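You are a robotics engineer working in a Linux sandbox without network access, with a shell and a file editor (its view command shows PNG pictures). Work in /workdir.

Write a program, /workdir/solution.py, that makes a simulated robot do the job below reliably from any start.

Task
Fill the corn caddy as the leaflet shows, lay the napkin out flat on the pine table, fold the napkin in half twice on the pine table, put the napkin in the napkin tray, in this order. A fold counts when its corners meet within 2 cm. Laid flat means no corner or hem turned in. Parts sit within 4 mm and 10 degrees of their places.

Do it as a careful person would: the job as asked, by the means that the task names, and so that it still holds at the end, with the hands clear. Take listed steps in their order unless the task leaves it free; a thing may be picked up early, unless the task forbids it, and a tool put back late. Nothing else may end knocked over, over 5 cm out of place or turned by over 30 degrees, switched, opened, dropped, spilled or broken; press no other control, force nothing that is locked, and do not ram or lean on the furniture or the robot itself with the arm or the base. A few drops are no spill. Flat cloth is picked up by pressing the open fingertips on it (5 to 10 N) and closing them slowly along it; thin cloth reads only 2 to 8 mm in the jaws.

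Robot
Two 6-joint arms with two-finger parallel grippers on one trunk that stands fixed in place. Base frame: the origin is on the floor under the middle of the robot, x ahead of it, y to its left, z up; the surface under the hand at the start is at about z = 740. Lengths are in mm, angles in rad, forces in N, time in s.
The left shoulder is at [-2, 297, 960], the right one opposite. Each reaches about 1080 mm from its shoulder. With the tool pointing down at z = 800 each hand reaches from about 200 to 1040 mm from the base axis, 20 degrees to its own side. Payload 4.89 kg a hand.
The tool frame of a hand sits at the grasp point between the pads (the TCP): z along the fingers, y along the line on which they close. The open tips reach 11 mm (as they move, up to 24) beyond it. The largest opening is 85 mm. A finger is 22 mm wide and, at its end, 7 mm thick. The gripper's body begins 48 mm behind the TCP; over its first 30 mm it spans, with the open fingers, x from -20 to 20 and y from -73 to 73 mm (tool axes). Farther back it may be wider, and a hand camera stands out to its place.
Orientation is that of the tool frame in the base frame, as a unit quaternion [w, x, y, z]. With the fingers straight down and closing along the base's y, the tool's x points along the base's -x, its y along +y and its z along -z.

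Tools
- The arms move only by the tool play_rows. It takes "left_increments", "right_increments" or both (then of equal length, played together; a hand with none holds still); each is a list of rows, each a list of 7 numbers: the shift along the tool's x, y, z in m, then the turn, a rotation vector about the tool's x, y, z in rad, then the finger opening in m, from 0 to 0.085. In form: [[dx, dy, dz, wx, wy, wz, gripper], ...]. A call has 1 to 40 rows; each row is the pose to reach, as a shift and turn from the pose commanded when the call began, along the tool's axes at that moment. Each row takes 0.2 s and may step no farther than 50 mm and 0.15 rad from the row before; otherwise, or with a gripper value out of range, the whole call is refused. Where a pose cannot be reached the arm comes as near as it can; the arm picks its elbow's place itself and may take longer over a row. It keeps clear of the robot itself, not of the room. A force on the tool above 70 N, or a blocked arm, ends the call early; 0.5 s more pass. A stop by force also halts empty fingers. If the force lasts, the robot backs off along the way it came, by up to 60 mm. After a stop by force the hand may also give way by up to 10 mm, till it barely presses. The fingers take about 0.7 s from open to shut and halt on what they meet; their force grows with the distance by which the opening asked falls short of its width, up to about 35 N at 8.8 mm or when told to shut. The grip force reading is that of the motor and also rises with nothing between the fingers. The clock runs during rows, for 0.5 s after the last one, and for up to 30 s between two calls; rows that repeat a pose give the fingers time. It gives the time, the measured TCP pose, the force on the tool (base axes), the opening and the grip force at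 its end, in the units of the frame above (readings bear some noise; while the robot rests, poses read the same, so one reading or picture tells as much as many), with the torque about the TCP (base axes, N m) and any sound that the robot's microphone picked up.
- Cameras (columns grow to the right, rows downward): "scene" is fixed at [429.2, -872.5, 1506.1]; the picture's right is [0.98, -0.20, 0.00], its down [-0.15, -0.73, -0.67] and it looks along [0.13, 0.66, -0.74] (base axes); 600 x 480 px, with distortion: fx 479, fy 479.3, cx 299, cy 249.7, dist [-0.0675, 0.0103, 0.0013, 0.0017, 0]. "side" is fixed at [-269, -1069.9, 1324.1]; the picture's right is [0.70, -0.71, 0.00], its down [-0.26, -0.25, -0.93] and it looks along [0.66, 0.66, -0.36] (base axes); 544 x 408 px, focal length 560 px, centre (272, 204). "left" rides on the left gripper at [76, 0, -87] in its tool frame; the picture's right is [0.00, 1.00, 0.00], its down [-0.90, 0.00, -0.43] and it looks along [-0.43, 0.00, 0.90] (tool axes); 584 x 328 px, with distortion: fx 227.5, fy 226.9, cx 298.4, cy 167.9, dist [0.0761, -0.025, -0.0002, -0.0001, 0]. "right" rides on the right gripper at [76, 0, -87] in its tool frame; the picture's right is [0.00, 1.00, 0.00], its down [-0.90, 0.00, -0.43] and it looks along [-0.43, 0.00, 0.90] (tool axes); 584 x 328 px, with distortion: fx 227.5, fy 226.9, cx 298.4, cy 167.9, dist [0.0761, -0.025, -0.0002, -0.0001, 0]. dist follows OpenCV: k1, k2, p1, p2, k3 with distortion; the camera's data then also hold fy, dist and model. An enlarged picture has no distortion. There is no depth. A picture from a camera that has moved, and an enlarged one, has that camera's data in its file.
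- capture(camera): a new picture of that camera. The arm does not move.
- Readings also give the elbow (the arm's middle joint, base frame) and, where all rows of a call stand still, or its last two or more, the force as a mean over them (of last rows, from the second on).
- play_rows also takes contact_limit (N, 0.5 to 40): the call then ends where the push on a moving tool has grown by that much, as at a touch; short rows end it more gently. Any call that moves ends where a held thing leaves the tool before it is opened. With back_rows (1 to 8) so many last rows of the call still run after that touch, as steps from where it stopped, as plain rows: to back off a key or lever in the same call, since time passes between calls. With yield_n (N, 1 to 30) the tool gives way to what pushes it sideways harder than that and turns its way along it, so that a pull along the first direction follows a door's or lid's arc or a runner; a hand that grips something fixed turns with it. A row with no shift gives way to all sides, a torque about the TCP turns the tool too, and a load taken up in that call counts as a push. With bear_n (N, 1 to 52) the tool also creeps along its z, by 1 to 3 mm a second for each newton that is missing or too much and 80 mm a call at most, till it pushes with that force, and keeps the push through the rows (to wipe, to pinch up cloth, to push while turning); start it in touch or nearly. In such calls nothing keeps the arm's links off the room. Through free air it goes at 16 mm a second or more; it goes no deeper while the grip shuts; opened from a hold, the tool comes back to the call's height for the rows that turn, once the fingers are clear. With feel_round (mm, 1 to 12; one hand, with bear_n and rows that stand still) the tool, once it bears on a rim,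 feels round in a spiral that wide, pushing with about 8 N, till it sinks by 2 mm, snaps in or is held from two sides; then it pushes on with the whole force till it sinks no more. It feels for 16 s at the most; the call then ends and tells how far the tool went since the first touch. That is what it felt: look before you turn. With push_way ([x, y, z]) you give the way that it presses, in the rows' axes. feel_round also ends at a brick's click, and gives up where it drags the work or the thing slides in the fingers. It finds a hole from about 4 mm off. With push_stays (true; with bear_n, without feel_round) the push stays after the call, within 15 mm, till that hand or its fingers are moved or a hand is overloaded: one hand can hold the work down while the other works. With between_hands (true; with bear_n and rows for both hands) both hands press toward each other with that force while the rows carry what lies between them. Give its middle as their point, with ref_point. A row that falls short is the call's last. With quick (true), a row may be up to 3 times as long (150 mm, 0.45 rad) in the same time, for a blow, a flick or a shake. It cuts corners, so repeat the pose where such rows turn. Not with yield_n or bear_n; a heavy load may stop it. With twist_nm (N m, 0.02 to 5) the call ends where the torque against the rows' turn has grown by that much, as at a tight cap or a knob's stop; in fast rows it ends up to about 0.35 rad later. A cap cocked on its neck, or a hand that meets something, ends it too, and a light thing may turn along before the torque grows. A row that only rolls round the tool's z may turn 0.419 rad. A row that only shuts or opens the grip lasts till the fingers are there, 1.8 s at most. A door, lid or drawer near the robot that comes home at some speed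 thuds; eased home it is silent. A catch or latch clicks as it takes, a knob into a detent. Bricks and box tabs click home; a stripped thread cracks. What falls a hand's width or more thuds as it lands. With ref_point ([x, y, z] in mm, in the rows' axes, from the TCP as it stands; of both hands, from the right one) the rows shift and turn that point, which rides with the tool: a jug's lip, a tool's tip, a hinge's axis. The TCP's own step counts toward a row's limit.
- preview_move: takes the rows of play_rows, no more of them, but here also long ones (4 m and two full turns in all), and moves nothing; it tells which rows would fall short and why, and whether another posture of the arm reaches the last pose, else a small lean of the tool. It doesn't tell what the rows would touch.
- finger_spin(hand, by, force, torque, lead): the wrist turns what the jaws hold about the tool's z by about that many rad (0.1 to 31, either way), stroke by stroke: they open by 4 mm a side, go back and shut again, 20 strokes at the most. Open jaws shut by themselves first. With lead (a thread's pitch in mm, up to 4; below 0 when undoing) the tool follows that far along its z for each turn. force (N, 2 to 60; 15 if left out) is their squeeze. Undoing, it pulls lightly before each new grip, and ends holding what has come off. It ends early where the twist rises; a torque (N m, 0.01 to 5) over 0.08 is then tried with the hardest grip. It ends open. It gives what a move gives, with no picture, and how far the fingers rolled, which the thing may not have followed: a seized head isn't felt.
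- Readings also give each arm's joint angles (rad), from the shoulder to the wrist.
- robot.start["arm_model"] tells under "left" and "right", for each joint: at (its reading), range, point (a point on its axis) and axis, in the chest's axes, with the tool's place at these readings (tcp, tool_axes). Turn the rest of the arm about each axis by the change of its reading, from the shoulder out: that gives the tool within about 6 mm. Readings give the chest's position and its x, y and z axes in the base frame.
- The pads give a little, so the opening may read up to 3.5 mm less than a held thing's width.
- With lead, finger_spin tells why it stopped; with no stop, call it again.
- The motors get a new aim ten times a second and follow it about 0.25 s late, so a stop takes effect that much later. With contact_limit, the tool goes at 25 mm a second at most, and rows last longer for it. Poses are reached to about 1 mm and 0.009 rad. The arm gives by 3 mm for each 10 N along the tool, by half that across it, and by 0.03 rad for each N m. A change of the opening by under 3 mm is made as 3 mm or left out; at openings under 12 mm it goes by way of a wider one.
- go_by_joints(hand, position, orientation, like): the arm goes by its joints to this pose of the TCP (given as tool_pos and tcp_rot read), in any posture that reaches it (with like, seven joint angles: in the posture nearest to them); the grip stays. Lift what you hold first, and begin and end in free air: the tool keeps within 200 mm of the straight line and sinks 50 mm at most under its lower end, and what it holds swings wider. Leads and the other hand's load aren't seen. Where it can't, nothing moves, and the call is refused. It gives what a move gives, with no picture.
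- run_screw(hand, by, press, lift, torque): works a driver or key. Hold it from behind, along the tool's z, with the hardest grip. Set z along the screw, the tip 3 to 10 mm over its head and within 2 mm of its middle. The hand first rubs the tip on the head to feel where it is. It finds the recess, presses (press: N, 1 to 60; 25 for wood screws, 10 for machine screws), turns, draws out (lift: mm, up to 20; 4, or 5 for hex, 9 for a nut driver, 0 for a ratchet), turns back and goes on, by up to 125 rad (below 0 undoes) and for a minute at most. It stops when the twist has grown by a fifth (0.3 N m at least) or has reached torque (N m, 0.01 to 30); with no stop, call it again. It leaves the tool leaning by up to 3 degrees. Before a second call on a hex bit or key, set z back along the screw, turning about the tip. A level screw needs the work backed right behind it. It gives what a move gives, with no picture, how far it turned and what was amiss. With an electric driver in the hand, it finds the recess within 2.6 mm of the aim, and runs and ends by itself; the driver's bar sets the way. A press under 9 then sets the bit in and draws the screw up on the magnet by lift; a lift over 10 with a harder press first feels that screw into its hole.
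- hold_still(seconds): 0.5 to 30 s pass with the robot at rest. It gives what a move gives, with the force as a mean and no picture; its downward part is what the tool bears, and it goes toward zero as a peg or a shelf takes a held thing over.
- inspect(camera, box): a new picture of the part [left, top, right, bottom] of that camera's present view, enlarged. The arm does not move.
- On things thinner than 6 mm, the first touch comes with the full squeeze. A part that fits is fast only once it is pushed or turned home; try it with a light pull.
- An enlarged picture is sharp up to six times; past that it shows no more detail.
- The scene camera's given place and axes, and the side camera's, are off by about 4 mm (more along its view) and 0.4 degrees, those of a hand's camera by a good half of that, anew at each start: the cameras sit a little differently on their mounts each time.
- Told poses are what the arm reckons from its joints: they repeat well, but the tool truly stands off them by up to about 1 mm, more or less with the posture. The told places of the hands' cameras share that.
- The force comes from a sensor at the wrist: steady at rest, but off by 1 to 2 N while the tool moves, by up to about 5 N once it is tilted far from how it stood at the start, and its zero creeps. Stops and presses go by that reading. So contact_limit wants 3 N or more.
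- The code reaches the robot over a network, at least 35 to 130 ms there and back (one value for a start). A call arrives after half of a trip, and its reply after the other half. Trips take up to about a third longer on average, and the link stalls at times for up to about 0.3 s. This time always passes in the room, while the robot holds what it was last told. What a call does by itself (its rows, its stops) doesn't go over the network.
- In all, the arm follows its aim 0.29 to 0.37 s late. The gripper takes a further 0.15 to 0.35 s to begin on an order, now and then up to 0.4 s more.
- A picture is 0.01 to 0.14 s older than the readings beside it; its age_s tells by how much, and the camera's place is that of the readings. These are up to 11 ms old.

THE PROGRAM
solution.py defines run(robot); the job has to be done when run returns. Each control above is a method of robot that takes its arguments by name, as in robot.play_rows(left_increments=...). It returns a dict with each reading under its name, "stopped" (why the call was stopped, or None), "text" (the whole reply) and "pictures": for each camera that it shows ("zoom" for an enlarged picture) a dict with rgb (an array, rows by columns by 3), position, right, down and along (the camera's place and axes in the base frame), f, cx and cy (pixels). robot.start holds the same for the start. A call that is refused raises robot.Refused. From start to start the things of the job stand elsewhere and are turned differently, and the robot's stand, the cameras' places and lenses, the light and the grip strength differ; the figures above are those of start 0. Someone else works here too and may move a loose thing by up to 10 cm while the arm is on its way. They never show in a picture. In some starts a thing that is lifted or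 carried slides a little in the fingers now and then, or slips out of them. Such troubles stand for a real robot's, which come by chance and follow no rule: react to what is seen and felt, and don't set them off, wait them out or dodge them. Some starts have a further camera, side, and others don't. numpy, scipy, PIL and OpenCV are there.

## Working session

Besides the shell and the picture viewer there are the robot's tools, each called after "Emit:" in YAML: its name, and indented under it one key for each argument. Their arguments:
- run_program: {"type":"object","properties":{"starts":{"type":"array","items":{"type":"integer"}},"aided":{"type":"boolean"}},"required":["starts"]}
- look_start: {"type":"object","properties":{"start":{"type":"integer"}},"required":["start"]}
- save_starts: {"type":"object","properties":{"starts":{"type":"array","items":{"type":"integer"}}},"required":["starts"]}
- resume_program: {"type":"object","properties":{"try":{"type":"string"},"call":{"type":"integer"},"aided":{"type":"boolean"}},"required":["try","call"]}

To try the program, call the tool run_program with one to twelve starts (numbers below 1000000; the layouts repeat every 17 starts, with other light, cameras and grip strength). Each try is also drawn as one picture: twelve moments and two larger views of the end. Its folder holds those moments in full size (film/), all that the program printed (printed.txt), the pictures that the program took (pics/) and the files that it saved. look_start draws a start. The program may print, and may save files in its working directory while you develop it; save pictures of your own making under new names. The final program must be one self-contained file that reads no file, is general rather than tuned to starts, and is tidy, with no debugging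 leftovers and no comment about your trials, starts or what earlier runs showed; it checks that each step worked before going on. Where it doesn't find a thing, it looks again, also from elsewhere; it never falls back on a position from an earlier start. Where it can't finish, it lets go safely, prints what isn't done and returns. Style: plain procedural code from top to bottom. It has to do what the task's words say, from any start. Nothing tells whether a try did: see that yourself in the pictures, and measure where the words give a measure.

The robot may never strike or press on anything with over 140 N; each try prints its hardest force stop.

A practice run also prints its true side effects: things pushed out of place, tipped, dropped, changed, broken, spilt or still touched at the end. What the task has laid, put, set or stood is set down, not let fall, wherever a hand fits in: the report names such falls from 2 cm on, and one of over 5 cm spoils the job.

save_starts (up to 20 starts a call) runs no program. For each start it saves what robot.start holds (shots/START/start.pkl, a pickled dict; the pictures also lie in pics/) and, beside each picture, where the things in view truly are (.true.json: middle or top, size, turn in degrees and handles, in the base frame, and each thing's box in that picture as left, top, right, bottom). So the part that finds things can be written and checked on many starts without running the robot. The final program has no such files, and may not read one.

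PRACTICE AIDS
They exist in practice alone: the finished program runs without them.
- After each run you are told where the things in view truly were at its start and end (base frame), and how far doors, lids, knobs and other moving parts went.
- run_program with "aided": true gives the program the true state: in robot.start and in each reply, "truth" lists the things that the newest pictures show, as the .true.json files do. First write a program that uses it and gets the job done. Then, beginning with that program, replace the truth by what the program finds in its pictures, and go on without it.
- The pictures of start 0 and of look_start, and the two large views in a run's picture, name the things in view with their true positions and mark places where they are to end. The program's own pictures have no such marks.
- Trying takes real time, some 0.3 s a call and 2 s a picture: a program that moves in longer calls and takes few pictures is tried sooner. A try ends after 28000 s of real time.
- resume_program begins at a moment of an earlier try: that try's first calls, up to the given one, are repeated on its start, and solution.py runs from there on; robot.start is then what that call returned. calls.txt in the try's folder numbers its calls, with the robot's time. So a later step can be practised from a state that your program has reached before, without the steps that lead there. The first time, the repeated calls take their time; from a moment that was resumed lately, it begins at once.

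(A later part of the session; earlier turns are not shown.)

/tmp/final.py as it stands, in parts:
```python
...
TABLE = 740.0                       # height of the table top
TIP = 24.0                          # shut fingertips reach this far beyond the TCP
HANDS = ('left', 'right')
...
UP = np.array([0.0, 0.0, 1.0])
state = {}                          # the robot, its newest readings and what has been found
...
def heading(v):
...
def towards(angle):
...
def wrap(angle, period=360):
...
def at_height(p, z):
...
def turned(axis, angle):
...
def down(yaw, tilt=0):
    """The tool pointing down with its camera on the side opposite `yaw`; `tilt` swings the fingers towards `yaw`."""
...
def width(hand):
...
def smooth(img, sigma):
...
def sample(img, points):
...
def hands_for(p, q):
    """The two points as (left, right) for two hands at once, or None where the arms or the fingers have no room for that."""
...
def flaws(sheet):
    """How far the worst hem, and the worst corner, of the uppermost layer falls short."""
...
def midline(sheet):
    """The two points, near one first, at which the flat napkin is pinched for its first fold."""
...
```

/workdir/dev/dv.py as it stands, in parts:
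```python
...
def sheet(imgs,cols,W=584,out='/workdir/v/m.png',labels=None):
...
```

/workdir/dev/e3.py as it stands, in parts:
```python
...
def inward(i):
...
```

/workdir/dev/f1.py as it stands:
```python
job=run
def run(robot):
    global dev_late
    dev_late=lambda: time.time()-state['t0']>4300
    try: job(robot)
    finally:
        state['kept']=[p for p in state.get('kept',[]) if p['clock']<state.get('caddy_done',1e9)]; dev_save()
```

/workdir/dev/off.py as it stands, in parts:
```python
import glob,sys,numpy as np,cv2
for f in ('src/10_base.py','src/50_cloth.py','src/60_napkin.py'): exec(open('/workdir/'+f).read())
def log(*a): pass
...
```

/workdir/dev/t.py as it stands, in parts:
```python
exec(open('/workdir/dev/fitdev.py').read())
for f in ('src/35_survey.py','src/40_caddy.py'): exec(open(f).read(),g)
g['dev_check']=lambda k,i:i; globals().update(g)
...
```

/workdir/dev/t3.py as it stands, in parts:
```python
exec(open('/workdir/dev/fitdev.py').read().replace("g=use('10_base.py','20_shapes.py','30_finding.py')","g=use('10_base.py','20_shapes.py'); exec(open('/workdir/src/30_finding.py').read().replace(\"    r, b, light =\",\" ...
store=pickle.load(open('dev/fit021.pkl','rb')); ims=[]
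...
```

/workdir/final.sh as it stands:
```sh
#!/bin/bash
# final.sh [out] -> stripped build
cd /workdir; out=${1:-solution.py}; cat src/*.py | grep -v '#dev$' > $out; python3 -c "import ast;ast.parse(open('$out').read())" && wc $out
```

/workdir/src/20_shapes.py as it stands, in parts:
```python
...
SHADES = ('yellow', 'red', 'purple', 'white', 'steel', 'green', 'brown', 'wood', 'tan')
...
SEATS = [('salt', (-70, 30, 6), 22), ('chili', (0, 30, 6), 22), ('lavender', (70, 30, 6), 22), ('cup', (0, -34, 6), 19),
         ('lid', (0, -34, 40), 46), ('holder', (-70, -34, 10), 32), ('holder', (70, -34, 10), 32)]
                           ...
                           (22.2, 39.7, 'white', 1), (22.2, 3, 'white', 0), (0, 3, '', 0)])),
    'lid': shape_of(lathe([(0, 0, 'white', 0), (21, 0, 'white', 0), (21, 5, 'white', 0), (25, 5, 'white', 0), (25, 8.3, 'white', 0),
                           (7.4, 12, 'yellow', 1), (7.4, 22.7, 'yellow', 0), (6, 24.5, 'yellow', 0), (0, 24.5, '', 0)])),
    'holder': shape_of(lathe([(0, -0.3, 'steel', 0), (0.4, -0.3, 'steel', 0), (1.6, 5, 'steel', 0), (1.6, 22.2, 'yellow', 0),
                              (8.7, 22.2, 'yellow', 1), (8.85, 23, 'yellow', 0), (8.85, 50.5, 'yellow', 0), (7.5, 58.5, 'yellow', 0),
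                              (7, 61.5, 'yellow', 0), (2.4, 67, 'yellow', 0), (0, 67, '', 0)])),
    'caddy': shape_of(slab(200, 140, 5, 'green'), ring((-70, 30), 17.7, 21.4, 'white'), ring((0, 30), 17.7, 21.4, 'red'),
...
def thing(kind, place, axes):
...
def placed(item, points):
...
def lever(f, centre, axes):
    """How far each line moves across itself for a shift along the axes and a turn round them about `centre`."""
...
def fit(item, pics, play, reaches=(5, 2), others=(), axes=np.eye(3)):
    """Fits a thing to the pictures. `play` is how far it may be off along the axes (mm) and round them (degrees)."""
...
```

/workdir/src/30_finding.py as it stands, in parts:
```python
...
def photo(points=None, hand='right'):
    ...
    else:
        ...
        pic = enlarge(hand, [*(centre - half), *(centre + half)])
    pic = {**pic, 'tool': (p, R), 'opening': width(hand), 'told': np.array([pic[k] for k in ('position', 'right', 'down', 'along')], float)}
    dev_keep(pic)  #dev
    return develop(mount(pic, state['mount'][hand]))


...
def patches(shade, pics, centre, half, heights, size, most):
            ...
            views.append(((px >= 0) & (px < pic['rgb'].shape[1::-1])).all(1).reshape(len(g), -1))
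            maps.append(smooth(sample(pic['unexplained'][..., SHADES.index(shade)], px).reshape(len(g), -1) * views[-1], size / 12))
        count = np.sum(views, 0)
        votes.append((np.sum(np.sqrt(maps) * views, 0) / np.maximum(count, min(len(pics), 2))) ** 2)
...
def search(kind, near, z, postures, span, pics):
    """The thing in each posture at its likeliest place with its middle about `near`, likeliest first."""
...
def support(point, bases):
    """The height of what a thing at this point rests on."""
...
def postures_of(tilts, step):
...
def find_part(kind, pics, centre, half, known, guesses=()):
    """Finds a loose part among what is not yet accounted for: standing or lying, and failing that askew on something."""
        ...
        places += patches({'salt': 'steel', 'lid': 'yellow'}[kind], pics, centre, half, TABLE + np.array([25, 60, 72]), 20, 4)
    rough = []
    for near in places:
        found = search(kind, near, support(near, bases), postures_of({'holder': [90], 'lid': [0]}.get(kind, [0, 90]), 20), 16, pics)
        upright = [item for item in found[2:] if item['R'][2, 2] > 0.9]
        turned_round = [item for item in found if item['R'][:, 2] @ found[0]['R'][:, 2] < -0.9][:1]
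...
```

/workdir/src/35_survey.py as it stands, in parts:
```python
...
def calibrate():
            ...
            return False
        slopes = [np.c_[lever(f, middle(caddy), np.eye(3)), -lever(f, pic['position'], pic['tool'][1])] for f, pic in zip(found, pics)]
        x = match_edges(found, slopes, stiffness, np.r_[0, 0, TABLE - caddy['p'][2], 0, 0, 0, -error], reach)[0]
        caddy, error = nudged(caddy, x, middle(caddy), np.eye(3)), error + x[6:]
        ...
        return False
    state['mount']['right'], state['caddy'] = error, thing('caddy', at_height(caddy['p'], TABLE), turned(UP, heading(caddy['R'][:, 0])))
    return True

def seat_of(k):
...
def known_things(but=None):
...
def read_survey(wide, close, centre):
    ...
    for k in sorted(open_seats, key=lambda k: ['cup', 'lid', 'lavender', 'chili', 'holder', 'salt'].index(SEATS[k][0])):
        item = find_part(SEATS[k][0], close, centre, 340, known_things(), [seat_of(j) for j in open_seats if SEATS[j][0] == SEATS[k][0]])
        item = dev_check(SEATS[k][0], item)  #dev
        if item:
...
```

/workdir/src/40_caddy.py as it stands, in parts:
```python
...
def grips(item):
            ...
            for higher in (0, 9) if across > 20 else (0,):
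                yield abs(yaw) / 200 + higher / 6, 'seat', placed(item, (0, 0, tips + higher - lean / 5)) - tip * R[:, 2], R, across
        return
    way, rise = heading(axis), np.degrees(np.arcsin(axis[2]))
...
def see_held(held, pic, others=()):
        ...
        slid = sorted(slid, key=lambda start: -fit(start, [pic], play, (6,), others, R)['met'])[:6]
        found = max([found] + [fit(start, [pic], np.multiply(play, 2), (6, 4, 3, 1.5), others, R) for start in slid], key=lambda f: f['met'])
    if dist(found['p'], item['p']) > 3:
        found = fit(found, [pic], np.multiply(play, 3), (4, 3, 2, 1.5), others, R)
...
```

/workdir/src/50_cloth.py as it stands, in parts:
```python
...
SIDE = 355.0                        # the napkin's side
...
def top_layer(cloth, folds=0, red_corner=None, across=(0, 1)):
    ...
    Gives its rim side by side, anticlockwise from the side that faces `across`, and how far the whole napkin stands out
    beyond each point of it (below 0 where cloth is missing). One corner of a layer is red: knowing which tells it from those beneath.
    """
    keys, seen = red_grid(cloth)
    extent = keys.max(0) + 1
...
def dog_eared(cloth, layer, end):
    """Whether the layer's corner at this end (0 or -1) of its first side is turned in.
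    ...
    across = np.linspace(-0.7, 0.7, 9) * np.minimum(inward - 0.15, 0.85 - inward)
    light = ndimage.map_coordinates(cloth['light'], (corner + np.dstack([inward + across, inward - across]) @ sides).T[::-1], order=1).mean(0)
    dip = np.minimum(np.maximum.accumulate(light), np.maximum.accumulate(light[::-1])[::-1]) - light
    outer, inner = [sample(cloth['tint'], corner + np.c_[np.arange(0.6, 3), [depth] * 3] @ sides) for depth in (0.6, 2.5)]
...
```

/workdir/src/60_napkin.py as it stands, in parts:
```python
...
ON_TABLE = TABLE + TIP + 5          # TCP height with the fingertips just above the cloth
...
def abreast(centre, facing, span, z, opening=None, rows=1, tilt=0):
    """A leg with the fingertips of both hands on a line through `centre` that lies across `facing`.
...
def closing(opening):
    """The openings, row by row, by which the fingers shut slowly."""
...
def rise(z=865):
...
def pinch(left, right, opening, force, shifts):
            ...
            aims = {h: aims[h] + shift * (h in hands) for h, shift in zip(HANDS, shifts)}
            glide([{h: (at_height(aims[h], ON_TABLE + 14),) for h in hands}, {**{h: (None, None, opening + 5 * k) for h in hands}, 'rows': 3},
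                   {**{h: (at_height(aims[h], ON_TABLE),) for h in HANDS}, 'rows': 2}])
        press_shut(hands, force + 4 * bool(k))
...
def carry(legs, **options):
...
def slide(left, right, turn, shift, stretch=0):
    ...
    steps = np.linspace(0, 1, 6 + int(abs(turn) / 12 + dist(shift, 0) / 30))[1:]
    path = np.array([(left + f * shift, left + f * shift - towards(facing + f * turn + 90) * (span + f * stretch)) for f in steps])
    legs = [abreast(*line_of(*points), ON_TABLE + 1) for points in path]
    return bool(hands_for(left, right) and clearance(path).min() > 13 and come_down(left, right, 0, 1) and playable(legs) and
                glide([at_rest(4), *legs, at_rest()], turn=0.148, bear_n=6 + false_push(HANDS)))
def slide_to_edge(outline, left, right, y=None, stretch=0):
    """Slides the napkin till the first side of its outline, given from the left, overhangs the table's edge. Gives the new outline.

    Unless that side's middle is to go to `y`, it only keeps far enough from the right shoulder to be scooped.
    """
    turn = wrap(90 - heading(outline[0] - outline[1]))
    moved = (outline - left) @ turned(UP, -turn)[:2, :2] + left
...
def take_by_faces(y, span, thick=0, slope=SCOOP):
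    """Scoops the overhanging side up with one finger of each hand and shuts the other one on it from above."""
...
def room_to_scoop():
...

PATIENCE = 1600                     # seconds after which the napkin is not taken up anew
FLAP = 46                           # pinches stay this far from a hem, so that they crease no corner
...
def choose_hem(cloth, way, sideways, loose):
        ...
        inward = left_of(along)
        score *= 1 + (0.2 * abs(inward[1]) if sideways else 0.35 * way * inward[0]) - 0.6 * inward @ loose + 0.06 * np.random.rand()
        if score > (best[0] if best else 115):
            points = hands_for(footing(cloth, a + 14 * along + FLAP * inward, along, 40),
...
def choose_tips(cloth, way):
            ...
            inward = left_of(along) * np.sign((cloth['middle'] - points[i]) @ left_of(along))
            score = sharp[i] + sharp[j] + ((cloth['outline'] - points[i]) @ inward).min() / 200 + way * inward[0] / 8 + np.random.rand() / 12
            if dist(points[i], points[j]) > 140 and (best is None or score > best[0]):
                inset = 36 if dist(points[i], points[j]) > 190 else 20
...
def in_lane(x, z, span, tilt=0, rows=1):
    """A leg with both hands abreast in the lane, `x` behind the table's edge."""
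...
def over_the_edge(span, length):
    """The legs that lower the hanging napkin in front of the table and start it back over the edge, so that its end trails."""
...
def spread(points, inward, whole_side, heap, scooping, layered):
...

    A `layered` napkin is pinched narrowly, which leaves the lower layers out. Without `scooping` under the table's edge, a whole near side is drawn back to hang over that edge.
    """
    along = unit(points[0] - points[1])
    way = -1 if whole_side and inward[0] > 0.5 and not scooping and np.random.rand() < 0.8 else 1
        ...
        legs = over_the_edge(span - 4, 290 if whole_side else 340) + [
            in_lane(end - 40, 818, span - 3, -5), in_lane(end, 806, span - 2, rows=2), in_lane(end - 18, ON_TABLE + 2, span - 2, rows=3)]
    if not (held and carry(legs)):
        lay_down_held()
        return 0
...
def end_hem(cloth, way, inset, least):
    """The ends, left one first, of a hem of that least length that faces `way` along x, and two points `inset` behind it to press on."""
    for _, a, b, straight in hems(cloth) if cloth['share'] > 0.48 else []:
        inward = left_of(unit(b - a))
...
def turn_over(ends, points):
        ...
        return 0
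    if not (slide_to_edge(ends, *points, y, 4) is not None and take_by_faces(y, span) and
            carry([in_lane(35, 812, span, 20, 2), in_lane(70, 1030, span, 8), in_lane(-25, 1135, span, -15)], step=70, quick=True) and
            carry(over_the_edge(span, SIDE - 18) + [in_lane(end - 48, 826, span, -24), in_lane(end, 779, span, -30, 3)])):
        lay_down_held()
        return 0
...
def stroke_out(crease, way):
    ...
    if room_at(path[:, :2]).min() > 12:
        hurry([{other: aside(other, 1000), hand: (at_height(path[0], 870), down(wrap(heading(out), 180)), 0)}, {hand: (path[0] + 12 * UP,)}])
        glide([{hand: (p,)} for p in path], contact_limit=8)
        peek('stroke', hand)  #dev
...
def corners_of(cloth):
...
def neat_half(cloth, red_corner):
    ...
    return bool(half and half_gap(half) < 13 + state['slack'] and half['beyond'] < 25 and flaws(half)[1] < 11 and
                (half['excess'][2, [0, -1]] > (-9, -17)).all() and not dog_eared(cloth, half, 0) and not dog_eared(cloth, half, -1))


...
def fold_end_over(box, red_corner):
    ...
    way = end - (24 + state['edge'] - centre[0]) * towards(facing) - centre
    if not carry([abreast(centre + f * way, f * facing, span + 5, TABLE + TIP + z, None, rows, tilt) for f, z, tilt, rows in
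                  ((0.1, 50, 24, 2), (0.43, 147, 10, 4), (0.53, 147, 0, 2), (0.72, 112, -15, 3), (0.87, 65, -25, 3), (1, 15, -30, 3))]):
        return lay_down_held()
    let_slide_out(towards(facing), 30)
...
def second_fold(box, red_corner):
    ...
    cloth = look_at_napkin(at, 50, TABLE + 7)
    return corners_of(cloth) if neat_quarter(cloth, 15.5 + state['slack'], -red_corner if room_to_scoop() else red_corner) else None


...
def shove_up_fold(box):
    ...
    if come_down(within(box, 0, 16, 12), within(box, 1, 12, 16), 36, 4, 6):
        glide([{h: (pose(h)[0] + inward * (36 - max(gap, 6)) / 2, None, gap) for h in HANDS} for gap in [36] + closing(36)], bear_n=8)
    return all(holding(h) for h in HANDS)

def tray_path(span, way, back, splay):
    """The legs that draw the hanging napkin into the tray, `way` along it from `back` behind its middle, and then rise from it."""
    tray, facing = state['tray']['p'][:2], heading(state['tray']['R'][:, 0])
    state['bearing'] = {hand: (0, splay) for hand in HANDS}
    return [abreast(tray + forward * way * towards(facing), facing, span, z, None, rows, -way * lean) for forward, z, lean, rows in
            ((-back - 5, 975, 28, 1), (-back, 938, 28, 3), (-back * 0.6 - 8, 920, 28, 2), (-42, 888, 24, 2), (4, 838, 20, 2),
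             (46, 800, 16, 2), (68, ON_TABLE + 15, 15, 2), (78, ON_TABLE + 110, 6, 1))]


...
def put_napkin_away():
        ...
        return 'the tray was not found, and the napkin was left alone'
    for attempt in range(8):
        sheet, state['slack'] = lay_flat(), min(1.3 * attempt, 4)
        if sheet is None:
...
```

```bash
cd /workdir && python3 - <<'E'
def sub(p,*pairs):
    s=open(p).read()
    for a,b in pairs:
        assert s.count(a)==1,(p,a,s.count(a))
        s=s.replace(a,b)
    open(p,'w').write(s)
sub('src/20_shapes.py',
("""(25, 5, 'white', 0), (25, 8.3, 'white', 0),
                           (7.4, 12, 'yellow', 1), (7.4, 22.7, 'yellow', 0), (6, 24.5, 'yellow', 0), (0, 24.5, '', 0)])),""",
"""(25, 5, 'white', 0),
                           (25, 8.3, 'white', 0), (7.4, 12, 'yellow', 1), (7.4, 22.7, 'yellow', 0), (6, 24.5, 'yellow', 0),
                           (0, 24.5, '', 0)])),"""),
("""(8.85, 50.5, 'yellow', 0), (7.5, 58.5, 'yellow', 0),
                              (7, 61.5""","""(8.85, 50.5, 'yellow', 0),
                              (7.5, 58.5, 'yellow', 0), (7, 61.5"""))
sub('src/30_finding.py',
("""    pic = {**pic, 'tool': (p, R), 'opening': width(hand), 'told': np.array([pic[k] for k in ('position', 'right', 'down', 'along')], float)}
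""","""    told = np.array([pic[k] for k in ('position', 'right', 'down', 'along')], float)
    pic = {**pic, 'tool': (p, R), 'opening': width(hand), 'told': told}
"""),
("""            maps.append(smooth(sample(pic['unexplained'][..., SHADES.index(shade)], px).reshape(len(g), -1) * views[-1], size / 12))
""","""            like = sample(pic['unexplained'][..., SHADES.index(shade)], px).reshape(len(g), -1)
            maps.append(smooth(like * views[-1], size / 12))
"""),
("""    rough = []
    for near in places:
        found = search(kind, near, support(near, bases), postures_of({'holder': [90], 'lid': [0]}.get(kind, [0, 90]), 20), 16, pics)
""","""    rough, postures = [], postures_of({'holder': [90], 'lid': [0]}.get(kind, [0, 90]), 20)
    for near in places:
        found = search(kind, near, support(near, bases), postures, 16, pics)
"""))
sub('src/35_survey.py',
("""-lever(f, pic['position'], pic['tool'][1])] for f, pic in zip(found, pics)]""","""-lever(f, pic['position'], pic['tool'][1])]
                  for f, pic in zip(found, pics)]"""),
("""    state['mount']['right'], state['caddy'] = error, thing('caddy', at_height(caddy['p'], TABLE), turned(UP, heading(caddy['R'][:, 0])))
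""","""    state['mount']['right'] = error
    state['caddy'] = thing('caddy', at_height(caddy['p'], TABLE), turned(UP, heading(caddy['R'][:, 0])))
"""),
("""        item = find_part(SEATS[k][0], close, centre, 340, known_things(), [seat_of(j) for j in open_seats if SEATS[j][0] == SEATS[k][0]])
""","""        in_seats = [seat_of(j) for j in open_seats if SEATS[j][0] == SEATS[k][0]]
        item = find_part(SEATS[k][0], close, centre, 340, known_things(), in_seats)
"""))
sub('src/40_caddy.py',
("""                yield abs(yaw) / 200 + higher / 6, 'seat', placed(item, (0, 0, tips + higher - lean / 5)) - tip * R[:, 2], R, across
""","""                p = placed(item, (0, 0, tips + higher - lean / 5)) - tip * R[:, 2]
                yield abs(yaw) / 200 + higher / 6, 'seat', p, R, across
"""),
("""        found = max([found] + [fit(start, [pic], np.multiply(play, 2), (6, 4, 3, 1.5), others, R) for start in slid], key=lambda f: f['met'])
""","""        slid = [fit(start, [pic], np.multiply(play, 2), (6, 4, 3, 1.5), others, R) for start in slid]
        found = max([found] + slid, key=lambda f: f['met'])
"""))
sub('src/50_cloth.py',
("""    beyond each point of it (below 0 where cloth is missing). One corner of a layer is red: knowing which tells it from those beneath.
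""","""    beyond each point of it (below 0 where cloth is missing). One corner of a layer is red: knowing which tells it
    from those beneath.
"""),
("""    light = ndimage.map_coordinates(cloth['light'], (corner + np.dstack([inward + across, inward - across]) @ sides).T[::-1], order=1).mean(0)
""","""    points = corner + np.dstack([inward + across, inward - across]) @ sides
    light = ndimage.map_coordinates(cloth['light'], points.T[::-1], order=1).mean(0)
"""))
sub('src/60_napkin.py',
("""for h in hands}, {**{h: (None, None, opening + 5 * k) for h in hands}, 'rows': 3},""","""for h in hands},
                   {**{h: (None, None, opening + 5 * k) for h in hands}, 'rows': 3},"""),
("""    path = np.array([(left + f * shift, left + f * shift - towards(facing + f * turn + 90) * (span + f * stretch)) for f in steps])
""","""    path = np.array([(left + f * shift, left + f * shift - towards(facing + f * turn + 90) * (span + f * stretch))
                     for f in steps])
"""),
("""    \"\"\"Slides the napkin till the first side of its outline, given from the left, overhangs the table's edge. Gives the new outline.

    Unless that side's middle is to go to `y`, it only keeps far enough from the right shoulder to be scooped.
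""","""    \"\"\"Slides the napkin till the first side of its outline, given from the left, overhangs the table's edge.

    Unless that side's middle is to go to `y`, it only keeps far enough from the right shoulder to be scooped.
    Gives the new outline.
"""),
("""        score *= 1 + (0.2 * abs(inward[1]) if sideways else 0.35 * way * inward[0]) - 0.6 * inward @ loose + 0.06 * np.random.rand()
""","""        favour = 0.2 * abs(inward[1]) if sideways else 0.35 * way * inward[0]
        score *= 1 + favour - 0.6 * inward @ loose + 0.06 * np.random.rand()
"""),
("""            score = sharp[i] + sharp[j] + ((cloth['outline'] - points[i]) @ inward).min() / 200 + way * inward[0] / 8 + np.random.rand() / 12
""","""            behind = ((cloth['outline'] - points[i]) @ inward).min()
            score = sharp[i] + sharp[j] + behind / 200 + way * inward[0] / 8 + np.random.rand() / 12
"""),
("""leaves the lower layers out. Without `scooping` under the table's edge, a whole near side is drawn back to hang over that edge.
""","""leaves the lower layers out. Without `scooping` under
    the table's edge, a whole near side is drawn back to hang over that edge.
"""),
("""            in_lane(end - 40, 818, span - 3, -5), in_lane(end, 806, span - 2, rows=2), in_lane(end - 18, ON_TABLE + 2, span - 2, rows=3)]
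""","""            in_lane(end - 40, 818, span - 3, -5), in_lane(end, 806, span - 2, rows=2),
            in_lane(end - 18, ON_TABLE + 2, span - 2, rows=3)]
"""),
("""    \"\"\"The ends, left one first, of a hem of that least length that faces `way` along x, and two points `inset` behind it to press on.\"\"\"
""","""    \"\"\"The ends, left one first, of a hem of that least length facing `way` along x, and two points `inset` behind it.\"\"\"
"""),
("""    if not (slide_to_edge(ends, *points, y, 4) is not None and take_by_faces(y, span) and
            carry([in_lane(35, 812, span, 20, 2), in_lane(70, 1030, span, 8), in_lane(-25, 1135, span, -15)], step=70, quick=True) and
            carry(over_the_edge(span, SIDE - 18) + [in_lane(end - 48, 826, span, -24), in_lane(end, 779, span, -30, 3)])):
""","""    lift = [in_lane(35, 812, span, 20, 2), in_lane(70, 1030, span, 8), in_lane(-25, 1135, span, -15)]
    drape = over_the_edge(span, SIDE - 18) + [in_lane(end - 48, 826, span, -24), in_lane(end, 779, span, -30, 3)]
    if not (slide_to_edge(ends, *points, y, 4) is not None and take_by_faces(y, span) and
            carry(lift, step=70, quick=True) and carry(drape)):
"""),
("""down(wrap(heading(out), 180)), 0)}, {hand: (path[0] + 12 * UP,)}])""","""down(wrap(heading(out), 180)), 0)},
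               {hand: (path[0] + 12 * UP,)}])"""),
("""                (half['excess'][2, [0, -1]] > (-9, -17)).all() and not dog_eared(cloth, half, 0) and not dog_eared(cloth, half, -1))
""","""                (half['excess'][2, [0, -1]] > (-9, -17)).all() and not any(dog_eared(cloth, half, end) for end in (0, -1)))
"""),
("""    if not carry([abreast(centre + f * way, f * facing, span + 5, TABLE + TIP + z, None, rows, tilt) for f, z, tilt, rows in
                  ((0.1, 50, 24, 2), (0.43, 147, 10, 4), (0.53, 147, 0, 2), (0.72, 112, -15, 3), (0.87, 65, -25, 3), (1, 15, -30, 3))]):
""","""    arc = (0.1, 50, 24, 2), (0.43, 147, 10, 4), (0.53, 147, 0, 2), (0.72, 112, -15, 3), (0.87, 65, -25, 3), (1, 15, -30, 3)
    if not carry([abreast(centre + f * way, f * facing, span + 5, TABLE + TIP + z, None, rows, tilt) for f, z, tilt, rows in arc]):
""".replace("for f, z, tilt, rows in arc]):","\n                  for f, z, tilt, rows in arc]):").replace(" \n","\n")),
("""    return corners_of(cloth) if neat_quarter(cloth, 15.5 + state['slack'], -red_corner if room_to_scoop() else red_corner) else None
""","""    neat = neat_quarter(cloth, 15.5 + state['slack'], -red_corner if room_to_scoop() else red_corner)
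    return corners_of(cloth) if neat else None
"""),
("""None, gap) for h in HANDS} for gap in [36] + closing(36)], bear_n=8)""","""None, gap) for h in HANDS}
               for gap in [36] + closing(36)], bear_n=8)"""),
("""    \"\"\"The legs that draw the hanging napkin into the tray, `way` along it from `back` behind its middle, and then rise from it.\"\"\"
""","""    \"\"\"The legs that draw the hanging napkin into the tray, `way` along it from `back` behind its middle, and then rise.\"\"\"
"""),
("""    return [abreast(tray + forward * way * towards(facing), facing, span, z, None, rows, -way * lean) for forward, z, lean, rows in
            ((-back - 5, 975, 28, 1), (-back, 938, 28, 3), (-back * 0.6 - 8, 920, 28, 2), (-42, 888, 24, 2), (4, 838, 20, 2),
             (46, 800, 16, 2), (68, ON_TABLE + 15, 15, 2), (78, ON_TABLE + 110, 6, 1))]
""","""    arc = ((-back - 5, 975, 28, 1), (-back, 938, 28, 3), (-back * 0.6 - 8, 920, 28, 2), (-42, 888, 24, 2), (4, 838, 20, 2),
           (46, 800, 16, 2), (68, ON_TABLE + 15, 15, 2), (78, ON_TABLE + 110, 6, 1))
    return [abreast(tray + forward * way * towards(facing), facing, span, z, None, rows, -way * lean)
            for forward, z, lean, rows in arc]
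"""),
("PATIENCE = 1600 ","PATIENCE = 2400 "),
("for attempt in range(8):\n        sheet","for attempt in range(12):\n        sheet"))
E
sed -n '/^def lay_flat/,/^    return None$/p' src/60_napkin.py | head -50
```

```text
def lay_flat():
    """Spreads the napkin until it is seen to lie flat in the lane. Gives its sheet, or None.

    A hem that trails comes out flat, so the passes go end for end; when that gains nothing, a side is taken instead.
    """
    way, misses, turns, bundles, tucks, share, stroked, pleated = 0, 0, 0, 0, 0, 0, False, False
    scoops, folded = 3 * room_to_scoop(), 'open side' in state
    while state['now']['clock'] < PATIENCE:
        cloth, loose = find_napkin(), state.pop('open side', np.zeros(2))
        if cloth and (pleated and cloth['share'] > 0.8 or (way < 0 or cloth['share'] > 0.93) and overhangs(cloth)):
            draw_back(cloth)
            cloth, pleated = find_napkin(), False
        if cloth is None:
            return None
        if dev_late(): return None  #dev
        sheet = top_layer(cloth)
        hem, corner = flaws(sheet) if sheet else (SIDE, SIDE)
        tucks += bool(sheet and not stroked and 9 <= hem < 16 and (sheet['excess'] < -7).sum() < 9)
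        if hem < (9 if tucks < 4 else 16) and corner < 6.5 and cloth['share'] > 0.95 and hands_for(*midline(sheet)):
            if hem >= 9:
                print(f'A snag in the hem, {hem:.0f} mm deep, did not come out.')
            return sheet
        if sheet and not stroked and shortfalls(cloth, sheet):
            for crease, short in shortfalls(cloth, sheet):
                stroke_out(crease, short)
            stroked = True
            continue
        bundles = bundles + 1 if cloth['share'] < 0.33 else 0
        stuck = turns > 2 or turns > 1 and cloth['share'] < share + 0.03
        near = scoops and not (stuck or loose.any()) and end_hem(cloth, -1, 24, 250 if cloth['share'] < 0.78 else 334)
        narrow = cloth['share'] > 0.78 and not end_hem(cloth, -1, 24, 334)
        hem = choose_hem(cloth, way, stuck and way or narrow, loose)
        choice = hem or not (loose.any() or bundles > 2) and choose_tips(cloth, way)
        log('TURN' if near else 'PASS', choice and not near and (choice[1].round(1), bool(choice[2]), not hem))  #dev
        if misses >= 2 or not (near or choice):
            fetch(cloth, np.array([-way, 0]) if bundles > 2 else loose)
            way, misses, bundles = 1, 0, 0
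        else:
            way = turn_over(*near) if near else spread(*choice, not hem, scoops, folded and cloth['share'] < 0.53)
            misses, scoops = 0 if way else misses + 1, scoops - bool(near and not way)
        pleated = bool(way > 0 and not scoops and hem and hem[1][0] < -0.8)
        turns, share, stroked = (turns + 1 if way else 3) if near else 0, cloth['share'], False
    return None
```

```bash
cd /workdir && python3 - <<'E'
p='src/60_napkin.py'; s=open(p).read()
for a,b in [("""        hem, corner = flaws(sheet) if sheet else (SIDE, SIDE)
        tucks += bool(sheet and not stroked and 9 <= hem < 16 and (sheet['excess'] < -7).sum() < 9)
        if hem < (9 if tucks < 4 else 16) and corner < 6.5 and cloth['share'] > 0.95 and hands_for(*midline(sheet)):
            if hem >= 9:
                print(f'A snag in the hem, {hem:.0f} mm deep, did not come out.')
""","""        dent, ear = flaws(sheet) if sheet else (SIDE, SIDE)
        tucks += bool(sheet and not stroked and 9 <= dent < 16 and (sheet['excess'] < -7).sum() < 9)
        if dent < (9 if tucks < 4 else 16) and ear < 6.5 and cloth['share'] > 0.95 and hands_for(*midline(sheet)):
            if dent >= 9:
                print(f'A snag in the hem, {dent:.0f} mm deep, did not come out.')
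""")]:
    assert a in s; s=s.replace(a,b)
open(p,'w').write(s)
E
./final.sh /tmp/final.py; awk 'length>130{print FNR": "length}' /tmp/final.py; python3 dev/names.py /tmp/final.py
python3 - <<'E'
import ast
t=ast.parse(open('/tmp/final.py').read())
for n in ast.walk(t):
    if isinstance(n,ast.FunctionDef):
        st={x.id for x in ast.walk(n) if isinstance(x,ast.Name) and isinstance(x.ctx,ast.Store)}|{a.arg for a in n.args.args}
        ld={x.id for x in ast.walk(n) if isinstance(x,ast.Name) and isinstance(x.ctx,ast.Load)}
        u=st-ld-{'_'}
        if u: print(n.name,u)
E
sed -i 's/>4300/>4400/' dev/f1.py; ./build.sh src/*.py dev/devtools.py dev/caddytools.py dev/f1.py; python3 dev/names.py; timeout 200 python3 dev/fuzz.py 2>&1 | grep -iE "error|Traceback" | head; cat dev/fuzz.py | head -40
```

```text
  2162  14610 106350 /tmp/final.py
unused []
fill_one {'attempt'}
take_both_layers {'attempt'}
do_job {'attempt'}
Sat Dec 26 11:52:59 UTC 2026
twice run
undefined traceback 2209
undefined glob 2287
unused ['startno', 'shot', 'scene_shot', 'corner_shots', 'resumed', 'tray_view', 'counter', 'scene', 'rel']
import glob,sys,traceback,numpy as np
from multiprocessing import Pool
exec(open('/workdir/solution.py').read())
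def log(*a): pass
def one(f):
    no=int(f.split('start')[1].split('/')[0])%17
    try:
        layout(no); state['slack']=0; d=np.load(f); out=[]
        for tray in (False,True):
            c=cloth_map(d['rgb'],d['seen'],tray)
            if not c: continue
            c['origin']=d['o']
            s=top_layer(c)
            if s and 9<=flaws(s)[0]<16 and not tray: out.append(('tuck',int((s['excess']<-7).sum()),round(c['share'],3)))
            if s: flaws(s); shortfalls(c,s); hands_for(*midline(s))
            for rc in ((1,1),(-1,1)):
                h=top_layer(c,1,np.array(rc)); neat_half(c,np.array(rc)); neat_quarter(c,14,np.array(rc)); neat_quarter(c,14,np.array(rc),(1,0),True)
            corners_of(c)
            if not tray:
                end_hem(c,-1,24,250); end_hem(c,1,12,260); a=choose_hem(c,1,0,np.array([0,1.])); b=choose_tips(c,-1)
                
        return f,out
    except Exception: return f,traceback.format_exc()[-400:]
fs=sorted(glob.glob('runs/057*_start*/map*.npz'))
print(len(fs))
with Pool(8) as p:
    for f,o in p.imap(one,fs):
        if o: print(f,o)
```

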